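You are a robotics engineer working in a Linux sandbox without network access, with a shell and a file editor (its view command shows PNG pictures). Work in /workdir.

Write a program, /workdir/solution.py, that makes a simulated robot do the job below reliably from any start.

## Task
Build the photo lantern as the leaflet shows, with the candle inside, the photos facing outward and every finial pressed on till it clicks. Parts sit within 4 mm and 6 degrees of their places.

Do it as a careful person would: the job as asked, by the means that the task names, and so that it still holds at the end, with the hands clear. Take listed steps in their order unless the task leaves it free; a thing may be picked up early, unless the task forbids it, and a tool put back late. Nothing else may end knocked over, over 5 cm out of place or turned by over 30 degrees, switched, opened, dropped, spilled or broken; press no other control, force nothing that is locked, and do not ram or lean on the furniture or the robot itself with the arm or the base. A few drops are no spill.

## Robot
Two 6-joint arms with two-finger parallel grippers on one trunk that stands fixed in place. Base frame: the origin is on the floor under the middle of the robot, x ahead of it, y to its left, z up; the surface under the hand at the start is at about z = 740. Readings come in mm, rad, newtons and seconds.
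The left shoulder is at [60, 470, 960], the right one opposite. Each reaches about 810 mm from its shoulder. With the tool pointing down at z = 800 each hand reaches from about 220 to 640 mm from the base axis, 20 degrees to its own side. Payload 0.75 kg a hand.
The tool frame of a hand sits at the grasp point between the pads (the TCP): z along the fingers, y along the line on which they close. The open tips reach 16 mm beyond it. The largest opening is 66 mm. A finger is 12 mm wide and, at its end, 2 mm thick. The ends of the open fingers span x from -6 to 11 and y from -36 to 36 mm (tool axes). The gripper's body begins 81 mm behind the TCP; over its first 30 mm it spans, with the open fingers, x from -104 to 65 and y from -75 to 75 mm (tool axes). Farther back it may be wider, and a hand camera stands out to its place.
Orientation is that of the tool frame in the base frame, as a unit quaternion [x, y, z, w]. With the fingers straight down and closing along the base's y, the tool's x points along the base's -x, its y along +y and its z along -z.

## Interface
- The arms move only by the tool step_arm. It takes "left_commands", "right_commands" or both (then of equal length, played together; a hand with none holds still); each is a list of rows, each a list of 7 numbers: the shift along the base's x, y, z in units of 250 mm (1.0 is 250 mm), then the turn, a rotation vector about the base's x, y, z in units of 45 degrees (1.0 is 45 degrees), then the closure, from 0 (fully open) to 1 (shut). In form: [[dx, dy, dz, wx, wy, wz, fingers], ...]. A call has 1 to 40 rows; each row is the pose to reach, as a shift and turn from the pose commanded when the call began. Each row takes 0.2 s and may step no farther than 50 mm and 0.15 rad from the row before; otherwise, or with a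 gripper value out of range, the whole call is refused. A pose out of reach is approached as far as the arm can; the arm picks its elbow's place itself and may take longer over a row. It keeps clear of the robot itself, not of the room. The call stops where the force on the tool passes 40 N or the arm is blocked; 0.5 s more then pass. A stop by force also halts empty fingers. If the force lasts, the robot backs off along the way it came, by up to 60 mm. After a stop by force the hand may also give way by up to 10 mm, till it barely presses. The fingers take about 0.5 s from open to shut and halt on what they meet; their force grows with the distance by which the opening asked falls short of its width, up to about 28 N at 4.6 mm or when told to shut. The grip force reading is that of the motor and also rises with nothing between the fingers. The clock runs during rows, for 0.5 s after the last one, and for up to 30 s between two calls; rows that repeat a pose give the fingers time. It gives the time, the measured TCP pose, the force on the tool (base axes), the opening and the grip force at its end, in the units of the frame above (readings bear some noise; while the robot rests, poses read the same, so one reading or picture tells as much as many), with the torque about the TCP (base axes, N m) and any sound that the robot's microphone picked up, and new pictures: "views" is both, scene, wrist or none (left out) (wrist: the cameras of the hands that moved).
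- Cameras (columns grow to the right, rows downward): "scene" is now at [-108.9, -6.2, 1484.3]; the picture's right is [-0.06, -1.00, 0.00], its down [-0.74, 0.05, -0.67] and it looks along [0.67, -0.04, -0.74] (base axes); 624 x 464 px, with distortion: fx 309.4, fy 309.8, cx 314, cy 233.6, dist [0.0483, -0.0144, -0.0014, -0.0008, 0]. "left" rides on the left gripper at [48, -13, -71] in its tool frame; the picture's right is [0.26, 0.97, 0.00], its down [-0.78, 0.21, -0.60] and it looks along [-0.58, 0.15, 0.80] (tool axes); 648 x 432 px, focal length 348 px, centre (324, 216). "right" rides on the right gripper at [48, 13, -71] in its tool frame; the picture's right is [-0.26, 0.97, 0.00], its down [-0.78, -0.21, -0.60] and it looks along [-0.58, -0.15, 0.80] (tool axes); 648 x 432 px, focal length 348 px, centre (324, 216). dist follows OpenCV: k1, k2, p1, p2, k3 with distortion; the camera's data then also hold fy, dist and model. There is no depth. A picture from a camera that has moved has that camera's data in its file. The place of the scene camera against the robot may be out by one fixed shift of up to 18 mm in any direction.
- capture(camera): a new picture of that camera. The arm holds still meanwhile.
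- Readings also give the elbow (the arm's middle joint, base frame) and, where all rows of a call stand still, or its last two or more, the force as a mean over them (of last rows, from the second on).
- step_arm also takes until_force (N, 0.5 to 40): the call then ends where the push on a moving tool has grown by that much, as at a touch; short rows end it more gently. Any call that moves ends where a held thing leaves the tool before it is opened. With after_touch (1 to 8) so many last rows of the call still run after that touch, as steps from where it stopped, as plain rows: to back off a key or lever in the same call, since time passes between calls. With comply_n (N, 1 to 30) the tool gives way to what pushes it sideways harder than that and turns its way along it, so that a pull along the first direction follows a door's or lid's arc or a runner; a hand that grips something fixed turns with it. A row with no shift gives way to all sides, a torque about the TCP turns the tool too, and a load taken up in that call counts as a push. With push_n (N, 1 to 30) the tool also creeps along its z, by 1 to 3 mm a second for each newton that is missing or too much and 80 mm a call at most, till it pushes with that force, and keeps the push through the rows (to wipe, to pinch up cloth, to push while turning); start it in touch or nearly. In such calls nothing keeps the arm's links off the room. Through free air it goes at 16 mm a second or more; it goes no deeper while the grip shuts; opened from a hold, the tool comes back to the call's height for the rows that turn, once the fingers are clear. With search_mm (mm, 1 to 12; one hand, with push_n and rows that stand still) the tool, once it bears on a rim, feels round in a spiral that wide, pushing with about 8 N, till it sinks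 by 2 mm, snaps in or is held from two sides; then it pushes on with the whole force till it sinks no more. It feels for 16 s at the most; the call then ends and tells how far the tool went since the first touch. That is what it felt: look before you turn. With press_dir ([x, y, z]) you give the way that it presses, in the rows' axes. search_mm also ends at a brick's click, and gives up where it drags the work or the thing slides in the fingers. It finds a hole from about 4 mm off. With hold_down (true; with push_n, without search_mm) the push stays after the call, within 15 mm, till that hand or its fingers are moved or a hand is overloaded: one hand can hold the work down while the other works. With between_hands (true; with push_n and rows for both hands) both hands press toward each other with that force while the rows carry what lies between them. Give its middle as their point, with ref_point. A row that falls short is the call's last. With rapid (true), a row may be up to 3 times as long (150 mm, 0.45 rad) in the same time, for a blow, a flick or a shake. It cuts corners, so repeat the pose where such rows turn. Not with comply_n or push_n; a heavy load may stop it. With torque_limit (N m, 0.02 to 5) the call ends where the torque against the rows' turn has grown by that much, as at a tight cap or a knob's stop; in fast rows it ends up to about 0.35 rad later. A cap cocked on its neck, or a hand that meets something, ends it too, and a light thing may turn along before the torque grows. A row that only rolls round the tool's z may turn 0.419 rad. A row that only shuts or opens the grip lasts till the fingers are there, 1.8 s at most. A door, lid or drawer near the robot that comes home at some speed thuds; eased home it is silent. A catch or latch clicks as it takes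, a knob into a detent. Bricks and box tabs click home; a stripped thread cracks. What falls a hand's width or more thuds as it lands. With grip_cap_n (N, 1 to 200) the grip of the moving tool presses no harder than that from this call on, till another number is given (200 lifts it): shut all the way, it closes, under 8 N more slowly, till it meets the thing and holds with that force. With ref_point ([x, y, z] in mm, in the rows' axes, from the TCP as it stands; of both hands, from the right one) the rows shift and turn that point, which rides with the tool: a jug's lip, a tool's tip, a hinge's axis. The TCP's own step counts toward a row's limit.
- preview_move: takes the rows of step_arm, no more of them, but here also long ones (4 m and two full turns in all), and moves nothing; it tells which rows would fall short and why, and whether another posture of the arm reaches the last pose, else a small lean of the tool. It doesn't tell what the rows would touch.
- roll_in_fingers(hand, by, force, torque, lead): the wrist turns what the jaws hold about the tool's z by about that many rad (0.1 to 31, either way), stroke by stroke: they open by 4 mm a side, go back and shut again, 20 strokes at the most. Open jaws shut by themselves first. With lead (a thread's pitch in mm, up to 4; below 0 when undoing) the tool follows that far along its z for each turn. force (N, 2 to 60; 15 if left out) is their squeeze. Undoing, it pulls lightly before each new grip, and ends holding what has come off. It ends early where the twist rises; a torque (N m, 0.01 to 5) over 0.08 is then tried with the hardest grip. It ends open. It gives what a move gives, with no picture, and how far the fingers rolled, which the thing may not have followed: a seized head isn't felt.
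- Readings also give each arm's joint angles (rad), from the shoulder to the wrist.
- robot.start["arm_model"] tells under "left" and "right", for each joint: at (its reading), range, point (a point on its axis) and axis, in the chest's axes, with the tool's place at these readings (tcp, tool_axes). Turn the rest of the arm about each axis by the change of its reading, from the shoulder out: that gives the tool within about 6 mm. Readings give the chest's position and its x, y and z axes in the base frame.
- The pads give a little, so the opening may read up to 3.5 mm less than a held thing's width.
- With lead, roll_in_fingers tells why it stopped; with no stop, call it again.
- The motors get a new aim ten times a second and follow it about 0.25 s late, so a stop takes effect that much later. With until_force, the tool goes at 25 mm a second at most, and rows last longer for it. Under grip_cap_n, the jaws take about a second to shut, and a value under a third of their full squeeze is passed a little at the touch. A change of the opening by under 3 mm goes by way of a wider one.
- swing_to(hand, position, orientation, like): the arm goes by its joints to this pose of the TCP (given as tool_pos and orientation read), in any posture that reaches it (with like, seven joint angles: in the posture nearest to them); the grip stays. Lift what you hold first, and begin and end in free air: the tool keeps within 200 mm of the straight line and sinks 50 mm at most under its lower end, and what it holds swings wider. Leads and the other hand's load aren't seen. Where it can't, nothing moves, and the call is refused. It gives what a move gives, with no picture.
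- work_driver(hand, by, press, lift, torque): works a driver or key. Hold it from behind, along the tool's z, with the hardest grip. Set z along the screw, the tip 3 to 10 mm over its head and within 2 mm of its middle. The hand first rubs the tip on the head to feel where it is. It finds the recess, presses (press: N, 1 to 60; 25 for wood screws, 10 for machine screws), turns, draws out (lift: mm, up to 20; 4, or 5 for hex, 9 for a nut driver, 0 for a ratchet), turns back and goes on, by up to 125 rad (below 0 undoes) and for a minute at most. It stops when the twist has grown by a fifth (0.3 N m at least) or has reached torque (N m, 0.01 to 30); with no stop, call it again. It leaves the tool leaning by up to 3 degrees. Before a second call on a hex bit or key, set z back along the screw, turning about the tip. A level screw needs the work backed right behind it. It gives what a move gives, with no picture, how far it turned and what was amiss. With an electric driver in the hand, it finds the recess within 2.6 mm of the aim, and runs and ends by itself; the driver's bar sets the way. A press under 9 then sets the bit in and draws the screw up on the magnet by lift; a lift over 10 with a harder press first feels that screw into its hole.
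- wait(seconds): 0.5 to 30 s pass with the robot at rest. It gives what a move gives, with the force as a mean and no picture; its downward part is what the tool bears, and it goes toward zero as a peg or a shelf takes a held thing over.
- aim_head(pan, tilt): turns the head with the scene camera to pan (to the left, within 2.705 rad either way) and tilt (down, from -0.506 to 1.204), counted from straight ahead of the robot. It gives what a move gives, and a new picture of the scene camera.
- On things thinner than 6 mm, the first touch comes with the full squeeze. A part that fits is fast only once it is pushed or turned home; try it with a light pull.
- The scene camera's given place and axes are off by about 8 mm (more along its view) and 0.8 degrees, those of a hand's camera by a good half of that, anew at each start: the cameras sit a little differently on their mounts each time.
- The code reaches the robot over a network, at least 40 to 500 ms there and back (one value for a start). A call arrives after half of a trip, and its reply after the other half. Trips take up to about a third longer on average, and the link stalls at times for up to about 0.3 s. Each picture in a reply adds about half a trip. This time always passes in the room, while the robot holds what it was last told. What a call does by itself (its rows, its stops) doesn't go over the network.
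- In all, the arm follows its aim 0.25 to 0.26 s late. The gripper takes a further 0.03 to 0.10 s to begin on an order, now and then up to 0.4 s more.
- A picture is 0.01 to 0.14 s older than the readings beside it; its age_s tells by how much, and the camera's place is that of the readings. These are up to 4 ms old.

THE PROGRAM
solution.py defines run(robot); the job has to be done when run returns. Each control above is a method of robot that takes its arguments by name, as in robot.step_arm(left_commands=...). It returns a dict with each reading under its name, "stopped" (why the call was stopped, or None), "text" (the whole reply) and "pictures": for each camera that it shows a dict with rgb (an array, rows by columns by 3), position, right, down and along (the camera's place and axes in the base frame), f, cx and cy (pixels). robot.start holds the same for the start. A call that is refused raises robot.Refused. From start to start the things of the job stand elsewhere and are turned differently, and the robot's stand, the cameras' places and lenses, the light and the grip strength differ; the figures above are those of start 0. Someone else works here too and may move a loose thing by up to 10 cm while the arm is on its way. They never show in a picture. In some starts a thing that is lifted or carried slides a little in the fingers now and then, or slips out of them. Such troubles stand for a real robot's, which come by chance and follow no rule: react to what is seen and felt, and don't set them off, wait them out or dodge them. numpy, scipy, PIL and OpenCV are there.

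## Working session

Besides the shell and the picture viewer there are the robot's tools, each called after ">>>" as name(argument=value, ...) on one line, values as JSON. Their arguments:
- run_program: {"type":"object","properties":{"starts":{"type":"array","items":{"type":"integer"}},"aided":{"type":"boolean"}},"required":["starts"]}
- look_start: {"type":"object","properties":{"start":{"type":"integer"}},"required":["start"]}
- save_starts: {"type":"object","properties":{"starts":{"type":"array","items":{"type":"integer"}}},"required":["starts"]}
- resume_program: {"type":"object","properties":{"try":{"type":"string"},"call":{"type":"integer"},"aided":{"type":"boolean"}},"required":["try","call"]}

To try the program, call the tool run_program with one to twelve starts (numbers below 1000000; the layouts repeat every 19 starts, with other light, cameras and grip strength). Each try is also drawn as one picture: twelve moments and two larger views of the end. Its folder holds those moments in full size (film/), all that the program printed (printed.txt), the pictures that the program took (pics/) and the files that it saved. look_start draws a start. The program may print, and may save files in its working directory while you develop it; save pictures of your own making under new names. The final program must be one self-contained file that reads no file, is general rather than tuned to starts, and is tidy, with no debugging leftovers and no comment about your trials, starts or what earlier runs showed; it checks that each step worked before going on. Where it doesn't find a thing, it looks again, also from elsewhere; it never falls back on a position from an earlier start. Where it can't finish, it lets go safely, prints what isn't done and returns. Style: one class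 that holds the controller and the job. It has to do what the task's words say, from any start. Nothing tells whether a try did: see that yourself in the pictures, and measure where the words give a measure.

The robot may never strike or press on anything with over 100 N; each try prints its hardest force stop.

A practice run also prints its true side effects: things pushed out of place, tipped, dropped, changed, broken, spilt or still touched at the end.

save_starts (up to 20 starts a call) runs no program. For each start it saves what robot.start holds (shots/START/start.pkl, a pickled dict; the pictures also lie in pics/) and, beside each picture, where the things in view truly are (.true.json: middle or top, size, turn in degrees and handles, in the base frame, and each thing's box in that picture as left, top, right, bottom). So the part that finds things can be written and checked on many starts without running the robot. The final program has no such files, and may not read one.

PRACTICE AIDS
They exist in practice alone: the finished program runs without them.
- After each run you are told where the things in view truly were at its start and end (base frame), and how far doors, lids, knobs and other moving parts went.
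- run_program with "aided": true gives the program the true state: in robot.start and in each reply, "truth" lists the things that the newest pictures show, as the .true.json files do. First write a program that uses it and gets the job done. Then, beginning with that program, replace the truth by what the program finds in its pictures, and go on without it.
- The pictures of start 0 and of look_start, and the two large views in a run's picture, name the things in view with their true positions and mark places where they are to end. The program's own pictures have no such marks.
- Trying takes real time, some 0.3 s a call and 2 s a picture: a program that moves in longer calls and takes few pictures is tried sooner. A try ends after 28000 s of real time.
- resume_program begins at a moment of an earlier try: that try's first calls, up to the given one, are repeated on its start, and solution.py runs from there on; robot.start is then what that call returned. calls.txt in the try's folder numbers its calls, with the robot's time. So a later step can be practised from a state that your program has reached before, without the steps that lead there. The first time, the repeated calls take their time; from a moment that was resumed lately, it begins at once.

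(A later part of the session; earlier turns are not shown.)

```bash
cd /workdir && cat dev/trace.py tmp/rp.py tmp/st.py tmp/t1.py; ls runs | tail -20; ls runs/015_start21 | head -20
```

```text
# ---- development hooks
import sys, io, pickle, time, traceback, os
np.set_printoptions(linewidth=200, suppress=True, precision=1)
_D = SimpleNamespace(n=0, pics=0, calls=0, view=None, im=None, b=None, t0=time.time(), f=open('trace.txt', 'w'), rec=[], marks={}, note='')
def _log(*a, show=False):
    print('[%d/%d]' % (_D.calls, _D.pics), *a, file=_D.f, flush=True)
    if show: print('[%d/%d]' % (_D.calls, _D.pics), *a)
def _g(x): return x * np.r_[1, 1, 1, [1 / DEG] * 3]
def _flush():
    if _D.im is not None:
        im = _D.im if _D.im.shape[0] != 432 else _D.im[::-1, ::-1].copy()
        cv2.putText(im, '%d %s' % (_D.n, _D.note), (4, 16), 0, .5, (0, 255, 255), 1); cv2.imwrite('v%03d.jpg' % _D.n, im, [1, 88]); _D.im = None
_mv = make_view
def make_view(p, pose=None):
    _flush(); v = _mv(p, pose); _D.n = _D.pics; _D.view = v; _D.im = np.clip(v.rgb[..., ::-1], 0, 255).astype(np.uint8).copy(); _D.note = ''; return v
_fit = fit
def fit(view, model, guess, doubt, *a, **k):
    r = _fit(view, model, guess, doubt, *a, **k); _D.last = r
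    if view is _D.view and _D.im is not None and hasattr(r, 'pixels'):
        for u, ok in zip(r.pixels, r.agree): cv2.circle(_D.im, (int(round(u[0])), int(round(u[1]))), 0 if ok else 1, (0, 255, 0) if ok else (0, 0, 255), -1)
        _D.note += ' %s %.2f' % (model.colour, r.share)
    _log('   fit', model.colour, 'share %.2f n %d' % (r.share, r.count), _g(gap(guess, r.pose)), 'at', place(r.pose))
    return r
_cal = calibrate
def calibrate(s, e):
    r = _cal(s, e); _log('   cal max res %.1f' % np.abs(r[1]).max()); return r
def _consts():
    c = {n: v for n, v in globals().items() if n.isupper() and not n.startswith('_') and isinstance(v, (SimpleNamespace, np.ndarray))}
    for n, v in list(globals().items()):
        if n.isupper() and isinstance(v, (list, dict)): c.update({(n, k): x for k, x in (v.items() if isinstance(v, dict) else enumerate(v)) if isinstance(x, (SimpleNamespace, np.ndarray))})
    return c
class _P(pickle.Pickler):
    ids = {id(v): n for n, v in _consts().items()}
    def persistent_id(s, o): return repr(s.ids[id(o)]) if id(o) in s.ids else None
class _U(pickle.Unpickler):
    def persistent_load(s, n): return _consts()[eval(n)]
def _state():
    f = io.BytesIO(); _P(f).dump({k: v for k, v in vars(_D.b).items() if k not in ('robot', 'reply')}); return f.getvalue()
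class _R:
    def __init__(s, r): s.r = r; s.start = r.start; s.Refused = r.Refused
    def __getattr__(s, name):
        def f(**k):
            rec = dict(name=name, k=k, stack=[fr.name for fr in traceback.extract_stack()[-22:-1] if fr.name != 'g'])
            if _D.b is not None:
                rec['aim'] = [a.aim.copy() for a in _D.b.arms]
                if name == 'capture': rec['state'] = _state()
            _D.calls += 1; o = getattr(s.r, name)(**k)
            if name in ('capture', 'aim_head'): _D.pics += 1
            rec['pic'] = _D.pics; rec['o'] = {a: b for a, b in o.items() if a != 'pictures'}; _D.rec.append(rec)
            rec['cams'] = {c: {a: b for a, b in p.items() if a != 'rgb'} for c, p in (o.get('pictures') or {}).items()}
            odd = {k: v for k, v in o.items() if k not in s.start and k not in ('taken', 'truth') and 'joints allow' not in k and 'mean force' not in k}
            if o['stopped'] or odd: _log('!!', name, o['stopped'], odd, show=bool(o['stopped']) or 'click' not in str(odd))
            return o
        return f
def _wrap(name, show=False, after=None):
    f = getattr(LanternBuilder, name)
    def g(self, *a, **k):
        d = lambda x: getattr(x, 'name', None) or (place(x) if getattr(x, 'shape', 0) == (4, 4) else x if isinstance(x, (int, float)) or getattr(x, 'shape', 0) == (3,) else '.')
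        if not after: _log(name, *map(d, a), show=show)
        r = f(self, *a, **k)
        if after: _log(name, *map(d, a), '->', *after(self, r, *a), show=show)
        return r
    g.__name__ = name; setattr(LanternBuilder, name, g)
_miss = lambda s, r, arm, goal, *a: (_g(gap(tool_of(arm), goal)), 'F', np.array(s.reply[arm.name + '_contact_force']))
for _n in ('glide', 'travel', 'align'): _wrap(_n, after=_miss)
_wrap('land', after=lambda s, r, arm, p, goal, *a: (carry(inverse(_D.mouth), r) * (-1, -1, 1), 'miss', turn_z(-yaw(tool_of(arm)))[:3, :3] @ (r - goal) * (-1, -1, 1),))
_ff = LanternBuilder.feel_for
def _feel(self, arm, point, mouth, *a):
    _D.mouth = mouth; return _ff(self, arm, point, mouth, *a)
LanternBuilder.feel_for = _feel
_wrap('descend', after=lambda s, r, arm, *a: (carry(inverse(_D.mouth), r) * (-1, -1, 1), 'q3 %.2f' % arm.joints[2]))
_dr = LanternBuilder.drive
def _drive(self, arm, path, force=None):
    _dr(self, arm, path, force)
    if force is not None and force[2] < -2: _log('press', -force[2], _g(gap(tool_of(arm), tool_of(arm, path[-1]))), 'F', np.array(self.reply[arm.name + '_contact_force']))
LanternBuilder.drive = _drive
_wrap('watch', after=lambda s, r, *a: (_g(gap(np.eye(4), inverse(s.base.pose @ s.right.held.goal) @ s.right.held.pose)),))
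_wrap('work_way', after=lambda s, r, *a: (r[0], r[4], r[-1], [round(apart(shoulder(h), r[-1])) for h in SIDE]))
_att = LanternBuilder.attempt
def _attempt(self, step, *a):
    _D.marks[_D.calls] = _state(); _log('STEP', step.__name__, 'clock', getattr(self, 'reply', {}).get('clock'), 'real %.0f' % (time.time() - _D.t0)); return _att(self, step, *a)
LanternBuilder.attempt = _attempt
_rc = LanternBuilder.recover
def _recover(self, *a):
    _log('TROUBLE', repr(sys.exc_info()[1])); return _rc(self, *a)
LanternBuilder.recover = _recover
_wrap('set_fingers', after=lambda s, r, arm, *a: (arm.opening,))
for _n in ('push_home', 'feel_for', 'find', 'see_held', 'excess'): _wrap(_n, after=lambda s, r, *a: (r,))
_wrap('plan', after=lambda s, r, *a: (r and (r.arm.name, round(r.cost, 2), 'tilt %.0f' % ((np.pi - lean(r.tool)) / DEG), joints_for(r.arm, r.tool), r.end is not None and joints_for(r.arm, r.end)),))
_wrap('survey', after=lambda s, r: ([(p.name, p.model.colour, None if p.pose is None else place(p.pose)[:2].round().tolist()) for p in s.parts if p not in s.pillars],))
for _n in [n for n in vars(LanternBuilder) if n.startswith(('set_', 'put_', 'slide_', 'bring_', 'turn_', 'learn', 'locate', 'pick', 'let_go', 'check', 'thread', 'lower', 'take_', 'search')) and n != 'set_fingers']: _wrap(_n)
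def run(robot):
    b = _D.b = LanternBuilder(_R(robot))
    try: b.build()
    except Exception:
        _log(traceback.format_exc()); _log(traceback.format_exc(limit=-1), show=True)
    _flush(); pickle.dump(dict(rec=_D.rec, marks=_D.marks, end=_state(), start={a: b for a, b in robot.start.items() if a != 'pictures'}), open('rec.pkl', 'wb'))
    _log('end real %.0f s, clock %s' % (time.time() - _D.t0, b.reply['clock']), show=True)
# replay helpers: exec this; gives S (namespace of current solution+trace), Run(name)
import pickle,glob,sys,io,os,json,time
os.chdir('/workdir/tmp')
src=''.join(open(f).read() for f in sorted(glob.glob('/workdir/src/*.py')))
exec(src)
tr=open('/workdir/dev/trace.py').read()
exec(tr[tr.index('def _consts'):tr.index('def _state')])
_ld=open('/workdir/tmp/load.py').read()
exec(_ld[_ld.index('def draw'):_ld.index('RUNS=')]); exec(_ld[_ld.index('def crop'):])
os.chdir('/workdir')
np.set_printoptions(linewidth=220,suppress=True,precision=2)
def gd(x): return x*np.r_[1,1,1,[1/DEG]*3]
def reading(o,h):
    T=shift(o[h+'_tool_pos']); T[:3,:3]=Rotation.from_quat(o[h+'_orientation']).as_matrix(); return T
class Run:
    def __init__(s,name):
        s.name=name; s.d=pickle.load(open(f'/workdir/runs/{name}/rec.pkl','rb')); s.rec=s.d['rec']
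        fs=sorted((f for f in glob.glob(f'/workdir/runs/{name}/pics/*.png')),key=lambda f:int(os.path.basename(f).split('_')[0]))
        s.files=[f for f in fs if not os.path.basename(f).startswith('000_')]
        s.caps=[i for i,r in enumerate(s.rec) if r['name']=='capture']
    def picture(s,i):
        r=s.rec[i]; cam=r['k']['camera']; f=s.files[r['pic']-1]; assert cam in f,(f,cam)
        return dict(r['cams'][cam],rgb=cv2.imread(f)[...,::-1].copy())
    def builder(s,i=None,state=None):
        b=LanternBuilder.__new__(LanternBuilder); vars(b).update(_U(io.BytesIO(state or s.rec[i]['state'])).load())
        b.robot=SimpleNamespace(capture=lambda camera:dict(pictures={camera:s.picture(i)})); return b
    def view(s,i):
        b=s.builder(i); arm=b.left if s.rec[i]['k']['camera']=='left' else b.right
        return b,arm,b.snap(arm)
def runs(n): return [Run(os.path.basename(f)) for f in sorted(glob.glob(f'/workdir/runs/{n}_*')) if os.path.exists(f+'/rec.pkl')]
import sys,re,glob
# per step: taps, lands, time
for f in sorted(glob.glob(f'/workdir/runs/{sys.argv[1]}_*/trace.txt')):
    out=[];cur=None
    for l in open(f):
        w=l.split()
        if len(w)<2: continue
        if w[1]=='STEP':
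            cur=[w[2].replace('set_','')[:4],0,[]]; out.append(cur)
        elif cur and w[1]=='descend': cur[1]+=1
        elif cur and w[1]=='feel_for': cur[2].append(str(cur[1])+('' if w[-1]=='True' else 'x')); cur[1]=0
        elif cur and w[1]=='TROUBLE': cur[2].append('!')
        elif cur and w[1]=='push_home': cur[2].append('h%.0f'%float(w[-1]))
        elif cur and w[1]=='excess': cur[2].append('e'+(w[-1] if w[-1]=='None' else '%.0f'%float(w[-1])))
    print(f.split('/')[-2][-2:],' | '.join(c[0][0]+' '+','.join(c[2]) for c in out))
exec(open('/workdir/tmp/rp.py').read())
for R in runs(sys.argv[1]):
    last={}
    for t in R.d['start'].get('truth',[]): last.setdefault(t['name'],[]).append(t)
    prev=last; msgs=[]
    known={n:[(np.array(t['centre']),t['yaw']) for t in ts] for n,ts in last.items()}
    for i,r in enumerate(R.rec):
        if r['name']!='capture' : continue
        for t in r['o'].get('truth',[]):
            c=np.array(t['centre']); K=known.setdefault(t['name'],[])
            if not K: K.append((c,t['yaw'])); continue
            d=[np.linalg.norm(c-k[0]) for k in K]; j=int(np.argmin(d))
            if d[j]>5 and 'pillar'!=t['name'][-6:]:
                msgs.append(f"{i}:{t['name']} {K[j][0]}->{c} ({'/'.join(r['stack'][6:9])})"); K.append((c,t['yaw']))
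    print(R.name); print('\n'.join('   '+m for m in msgs))
014_start23
014_start24
014_start25
014_start26
014_start27
014_start28
014_start31
014_start33
015_start19
015_start20
015_start21
015_start22
015_start23
015_start24
015_start25
015_start26
015_start27
015_start28
015_start31
015_start33
calls.txt
film
film.png
pics
printed.txt
rec.pkl
solution.py
trace.txt
v002.jpg
v003.jpg
v004.jpg
v005.jpg
v006.jpg
v007.jpg
v008.jpg
v009.jpg
v010.jpg
v011.jpg
v012.jpg
v013.jpg
```

```bash
cd /workdir && tail -60 runs/015_start21/trace.txt | cut -c1-220
```

```text
[606/116] glide left [468.7 533.9 797.3] 10 -> [-1.3 -0.5  0.4 -0.1  0.1  0.1] F [ 2.3  0.4 -4.9]
[608/116] travel left [349.6 139.1 919.9] -> [-0.1  0.2  1.1  0.2 -0.1 -0.1] F [ 5.6 -5.1 -3.8]
[609/117]    fit gold share 0.85 n 47 [ 1.  -0.6 -2.1 -0.1 -0.5  0.1] at [351.2 138.1 895.9]
[609/117] see_held left . -> True
[609/117]    fit wood share 0.95 n 21 [-1.2 -0.7 -0.7  0.   0.   0. ] at [338.4  31.  863.8]
[609/117] find . top 6 -> False
[609/117]    fit wood share 0.95 n 21 [-1.2 -0.6 -0.7  0.   0.   0. ] at [338.3  31.  863.8]
[609/117] find . top 30 -> False
[609/117] TROUBLE RuntimeError('the top is not where it was')
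[611/117] travel left [ 300.  470. 1080.] -> [-0.1 -0.5  1.1 -0.4 -0.2  0.2] F [ 5.9 -1.6  1. ]
[612/118] survey -> [('base', 'wood', [340.0, 32.0]), ('top', 'wood', [340.0, 31.0]), ('candle', 'white', [340.0, 32.0]), ('leaflet', 'white', [674.0, -50.0]), ('pillar rack', 'rack', [496.0, 318.0]), ('slide rack', 'rac
[612/118] set_finial
[613/118] travel left [360.3 136.3 922. ] -> [ 1.1 -1.  -2.7  0.2  0.1 -0.3] F [-4.3  6.3  0.9]
[614/119]    fit gold share 0.84 n 46 [-0.   0.   0.  -0.   0.   0.1] at [360.6 136.6 901.8]
[614/119] see_held left . -> True
[614/119]    fit wood share 0.92 n 23 [-0.9 -0.8 -0.9  0.  -0.   0.1] at [338.7  30.8 863.6]
[614/119] find . top 6 -> False
[614/119]    fit wood share 0.92 n 23 [-0.9 -0.8 -0.9  0.  -0.   0.1] at [338.6  30.8 863.6]
[614/119] find . top 30 -> False
[614/119] TROUBLE RuntimeError('the top is not where it was')
[616/119] travel left [ 300.  470. 1080.] -> [-0.8  0.9  0.3 -0.1  0.   0.1] F [ 7.6 -1.8  2.9]
[617/120] survey -> [('base', 'wood', [340.0, 32.0]), ('top', 'wood', [340.0, 31.0]), ('candle', 'white', [340.0, 32.0]), ('leaflet', 'white', [674.0, -50.0]), ('pillar rack', 'rack', [496.0, 318.0]), ('slide rack', 'rac
[617/120] set_finial
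[618/120] travel left [360.4 136.3 921.9] -> [-0.7 -0.7 -0.4  0.1  0.  -0.2] F [-4.8  6.6  0.2]
[619/121]    fit gold share 0.82 n 45 [ 0.   0.  -0.1  0.1  0.1  0.1] at [362.6 136.1 899.1]
[619/121] see_held left . -> True
[619/121]    fit wood share 1.00 n 23 [-0.8 -0.9 -1.1 -0.   0.   0. ] at [338.8  30.7 863.4]
[619/121] find . top 6 -> False
[619/121]    fit wood share 0.21 n 12 [-15.9  14.9  -0.6  -0.    0.    0.6] at [323.7  46.5 863.9]
[619/121] find . top 30 -> False
[619/121] Traceback (most recent call last):
  File "solution.py", line 1736, in run
    try: b.build()
         ~~~~~~~^^
  File "solution.py", line 1633, in build
    self.attempt(self.set_finial)
    ~~~~~~~~~~~~^^^^^^^^^^^^^^^^^
  File "solution.py", line 1723, in _attempt
    _D.marks[_D.calls] = _state(); _log('STEP', step.__name__, 'clock', getattr(self, 'reply', {}).get('clock'), 'real %.0f' % (time.time() - _D.t0)); return _att(self, step, *a)
                                                                                                                                                              ~~~~^^^^^^^^^^^^^^^^
  File "solution.py", line 1614, in attempt
    return step(*arguments)
  File "solution.py", line 1702, in g
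    r = f(self, *a, **k)
  File "solution.py", line 1590, in set_finial
    self.sink_in(arm, self.top, PILLAR_LENGTH - PILLAR_SHOULDER - TOP_HEIGHT, (0.8, 0.8), (1.8, 1.8), 1.2 * DEG)
    ~~~~~~~~~~~~^^^^^^^^^^^^^^^^^^^^^^^^^^^^^^^^^^^^^^^^^^^^^^^^^^^^^^^^^^^^^^^^^^^^^^^^^^^^^^^^^^^^^^^^^^^^^^^^
  File "solution.py", line 1271, in sink_in
    self.bring(arm, self.expected(self.base) @ part.goal, depth + 20, plate)
    ~~~~~~~~~~^^^^^^^^^^^^^^^^^^^^^^^^^^^^^^^^^^^^^^^^^^^^^^^^^^^^^^^^^^^^^^
  File "solution.py", line 1252, in bring
    raise RuntimeError(f"the {plate.name} is not where it was")
RuntimeError: the top is not where it was

[619/121] Traceback (most recent call last):
  File "solution.py", line 1252, in bring
    raise RuntimeError(f"the {plate.name} is not where it was")
RuntimeError: the top is not where it was

[619/121] end real 1675 s, clock 1493.8
```

```bash
cd /workdir && cat dev/mont.py; cd runs/015_start21 && python3 ../../dev/mont.py 2 1 v115.jpg v116.jpg v117.jpg v113.jpg; grep -n "STEP" trace.txt
```

```text
import sys,pickle,cv2,numpy as np
def mont(fs,out='/workdir/tmp/a.png',cols=3,sc=1.0,rot=True):
    ims=[]
    for f in fs:
        im=pickle.load(open(f,'rb'))['rgb'][:,:,::-1] if f.endswith('pkl') else cv2.imread(f)
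        if rot and im.shape[0]==432 and not f.endswith("jpg"): im=cv2.rotate(im,cv2.ROTATE_180)
        im=cv2.resize(im,(int(648*sc),int(432*sc)),interpolation=cv2.INTER_AREA if sc<1 else cv2.INTER_CUBIC)
        cv2.putText(im,f.split('/')[-1][:-4],(5,18),0,.6,(0,255,255),2); ims.append(im)
    while len(ims)%cols: ims.append(np.zeros_like(ims[0]))
    cv2.imwrite(out,np.vstack([np.hstack(ims[i:i+cols]) for i in range(0,len(ims),cols)]))
if __name__=='__main__': mont(sys.argv[3:],cols=int(sys.argv[1]),sc=float(sys.argv[2]))
1:[0/0] STEP get_bearings clock None real 0
67:[54/18] STEP bring_base clock 164.2 real 159
185:[137/34] STEP set_pillar clock 381.5 real 341
221:[159/38] STEP set_pillar clock 437.3 real 385
255:[179/42] STEP set_pillar clock 479.6 real 426
297:[206/46] STEP set_pillar clock 543.4 real 482
332:[226/50] STEP set_pillar clock 584.3 real 521
371:[249/54] STEP set_pillar clock 634.4 real 573
407:[271/58] STEP set_candle clock 679.4 real 615
450:[295/63] STEP set_top clock 727.4 real 667
487:[317/67] STEP set_slide clock 774.7 real 719
546:[350/74] STEP set_slide clock 848.2 real 804
616:[395/82] STEP set_slide clock 954.2 real 934
685:[440/90] STEP set_slide clock 1060.2 real 1074
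757:[487/98] STEP set_slide clock 1168.8 real 1225
830:[534/106] STEP set_slide clock 1280.3 real 1386
918:[595/115] STEP set_finial clock 1430.2 real 1609
970:    _D.marks[_D.calls] = _state(); _log('STEP', step.__name__, 'clock', getattr(self, 'reply', {}).get('clock'), 'real %.0f' % (time.time() - _D.t0)); return _att(self, step, *a)
```

View /workdir/tmp/a.png

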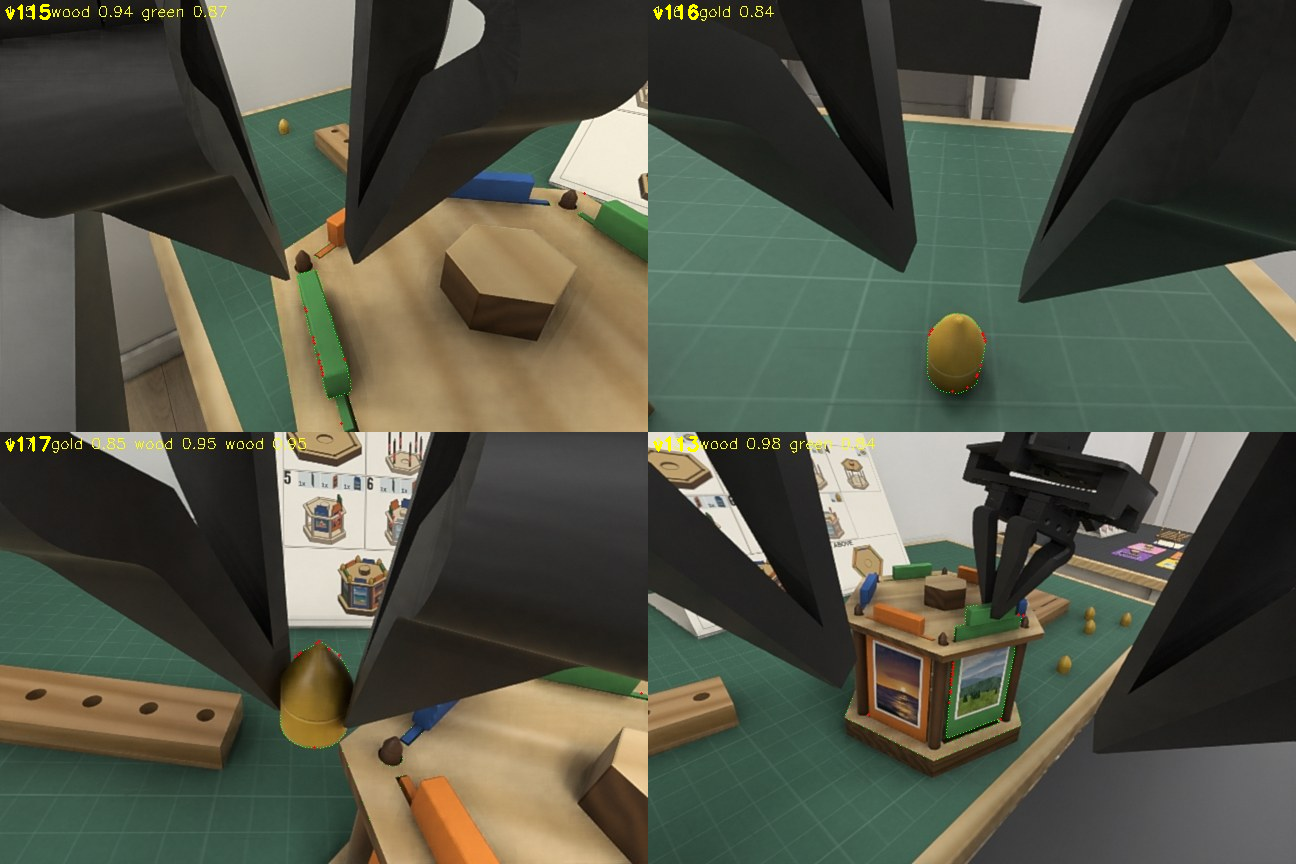

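```bash
cd /workdir/runs && awk '/STEP set_candle/{p=1} p' 015_start20/trace.txt | head -40 | cut -c1-250; echo; grep -n -B14 -A8 'left the tool' 015_start33/trace.txt | head -60 | cut -c1-250
```

```text
[262/58] STEP set_candle clock 645.3 real 596
[262/58] set_candle
[262/58] plan . candle . [366.4  11.2 758.5] . 25.0 -> ('left', np.float64(1.56), 'tilt 5', array([-0.5,  0.6,  1.7,  0. ,  0.8,  0.1]), array([-1. ,  0.8,  1.2,  0. ,  1.1, -0.1]))
[262/58] locate left candle
[263/58] set_fingers left 66.0 -> 65.9
[264/58] travel left [450.  279.8 856.4] -> [-1.  -1.9 -2.2  0.2  0.1 -0.7] F [ 1.  -1.4  3.5]
[265/59]    fit white share 1.00 n 120 [ 0.5 -0.7 -1.   0.  -0.1  0. ] at [466.1 274.1 739. ]
[265/59] find . candle 36 -> True
[265/59] plan . candle . [366.4  11.2 758.5] . 25.0 -> ('left', np.float64(1.06), 'tilt 5', array([-0.5,  0.6,  1.7,  0. ,  0.8,  0.1]), array([-1. ,  0.8,  1.2,  0. ,  1.1, -0.1]))
[265/59] plan . candle . [366.4  11.2 758.5] . 25 -> ('left', np.float64(1.06), 'tilt 5', array([-0.5,  0.6,  1.7,  0. ,  0.8,  0.1]), array([-1. ,  0.8,  1.2,  0. ,  1.1, -0.1]))
[265/59] pick candle . 35
[265/59] take_hold candle .
[266/59] set_fingers left 57 -> 57.3
[267/59] travel left [467.5 273.3 828.2] -> [ 1.6 -0.2  0.5 -0.1 -0.2  0.3] F [-9.4  4.2  0.1]
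[268/60]    fit white share 1.00 n 152 [-0.2 -0.1 -0.7 -0.  -0.1 -0. ] at [465.8 274.  739.3]
[268/60] find . candle 10 -> True
[269/60] glide left [467.2 273.2 787.5] 14 -> [-0.8  0.5 -1.4 -0.   0.1 -0. ] F [ 0.9 -1.2  4. ]
[269/60] align left [467.2 273.2 787.5] 1.8 0.020943951023931952 2 -> [-0.8  0.5 -1.4 -0.   0.1 -0. ] F [ 0.9 -1.2  4. ]
[271/60] set_fingers left 0 -> 39.2
[272/60] glide left [467.7 273.8 823.6] 10 -> [ 0.8 -0.3  2.3 -0.   0.1 -0. ] F [ 2.6 -1.5 -0.9]
[273/60] travel left [362.6  16.  832.8] -> [-1.5  5.1 -9.3  0.8  0.8  0.2] F [ 4.3 -5.2  8.2]
[274/61]    fit white share 0.42 n 54 [-0.4  1.8 -1.1  0.9 -0.1 -0. ] at [363.4  13.2 791.7]
[274/61]    fit white share 0.39 n 50 [ 1.2 -0.5 -1.9 -1.1 -1.   0. ] at [363.2  13.3 780.8]
[274/61] see_held left . -> False
[274/61] TROUBLE RuntimeError('the candle is not seen in the fingers')
[276/61] !! step_arm stopped in row 10 (left hand): the held thing left the tool; the commanded pose is now the measured one {'heard': 'thud', 'stopped in row 10 (left hand)': 'the held thing left the tool; the commanded pose is now the measured one'
[276/61] Traceback (most recent call last):
  File "solution.py", line 1614, in attempt
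    return step(*arguments)
  File "solution.py", line 1702, in g
    r = f(self, *a, **k)
  File "solution.py", line 1451, in set_candle
    self.sink_in(arm, self.base, RECESS_DEPTH, (0.7, 0.4), (1.0, 0.8), 1.0 * DEG, 0.4)
    ~~~~~~~~~~~~^^^^^^^^^^^^^^^^^^^^^^^^^^^^^^^^^^^^^^^^^^^^^^^^^^^^^^^^^^^^^^^^^^^^^^
  File "solution.py", line 1271, in sink_in
    self.bring(arm, self.expected(self.base) @ part.goal, depth + 20, plate)
    ~~~~~~~~~~^^^^^^^^^^^^^^^^^^^^^^^^^^^^^^^^^^^^^^^^^^^^^^^^^^^^^^^^^^^^^^
  File "solution.py", line 1250, in bring
    raise RuntimeError(f"the {part.name} is not seen in the fingers")
RuntimeError: the candle is not seen in the fingers

51-[37/13]    fit white share 0.98 n 115 [ 0.6  0.5 -0.7 -0.  -0.1 -0. ] at [302.5 105.5 739.3]
52-[37/13] find . candle 36 -> True
53-[37/13] plan . candle . . . 25.0 -> ('left', np.float64(0.07), 'tilt 5', array([-1. ,  0.5,  1.8, -0. ,  0.7, -0.2]), False)
54-[37/13] plan . candle . [470. 580. 740.] . -> ('left', np.float64(0.14), 'tilt 5', array([-1. ,  0.5,  1.8, -0. ,  0.7, -0.2]), array([ 0.3,  0.5,  1.9, -0.1,  0.7, -0. ]))
55-[37/13] pick candle . 30
56-[37/13] take_hold candle .
57-[38/13] set_fingers left 57 -> 57.2
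58-[39/13] travel left [303.7 104.3 828.2] -> [-0.7 -1.  -0.9 -0.   0.  -0.1] F [-5.5  6.9  0.7]
59-[40/14]    fit white share 0.99 n 149 [-0.3  0.4 -0.4 -0.  -0.1  0. ] at [302.2 105.9 739.6]
60-[40/14] find . candle 10 -> True
61-[41/14] glide left [303.3 104.7 787.7] 14 -> [ 0.1  0.3 -1.5 -0.1 -0.2 -0. ] F [ 0.7 -0.5  4.1]
62-[41/14] align left [303.3 104.7 787.7] 1.8 0.020943951023931952 2 -> [ 0.1  0.3 -1.5 -0.1 -0.2 -0. ] F [ 0.7 -0.5  4.1]
63-[43/14] set_fingers left 0 -> 39.7
64-[44/14] glide left [303.3 104.4 819.3] 10 -> [ 0.5 -0.1  0.6 -0.1 -0.1  0.4] F [ 1.9  0.4 -5. ]
65:[45/14] !! step_arm stopped in row 4 (left hand): the held thing left the tool; the commanded pose is now the measured one {'stopped in row 4 (left hand)': 'the held thing left the tool; the commanded pose is now the measured one'}
66:[45/14] TROUBLE RuntimeError('the left arm was stopped on its way (stopped in row 4 (left hand): the held thing left the tool; the commanded pose is now the measured one)')
67-[47/14] travel left [ 300.  470. 1080.] -> [ 0.7 -0.1  6.3 -0.5 -0.2  0.3] F [ 6.2 -0.8  4.6]
68-[48/15] survey -> [('base', 'wood', [499.0, 158.0]), ('top', 'wood', [358.0, 438.0]), ('candle', 'white', [293.0, 470.0]), ('leaflet', 'white', [665.0, 212.0]), ('pillar rack', 'rack', [582.0, 428.0]), ('slide rack', 'rack', [418.0, -136.0]), ('sl
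69-[48/15] bring_base
70-[48/15] work_way -> [499.2 157.9 740. ] [419.6 140.9 740. ] [340. 124. 740.] [445, 657]
71-[48/15] put_aside finial 2 . .
72-[48/15] plan . finial 2 . . . 25.0 -> ('left', np.float64(1.21), 'tilt 20', array([-1. ,  0.6,  1.9,  0.2,  1. , -2.7]), False)
73-[48/15] locate left finial 2
74-[49/15] travel left [252.6 216.  842.4] -> [ 1.1  0.4  2.  -0.   0.3 -0.9] F [ 2.5 -0.5  2.7]
```

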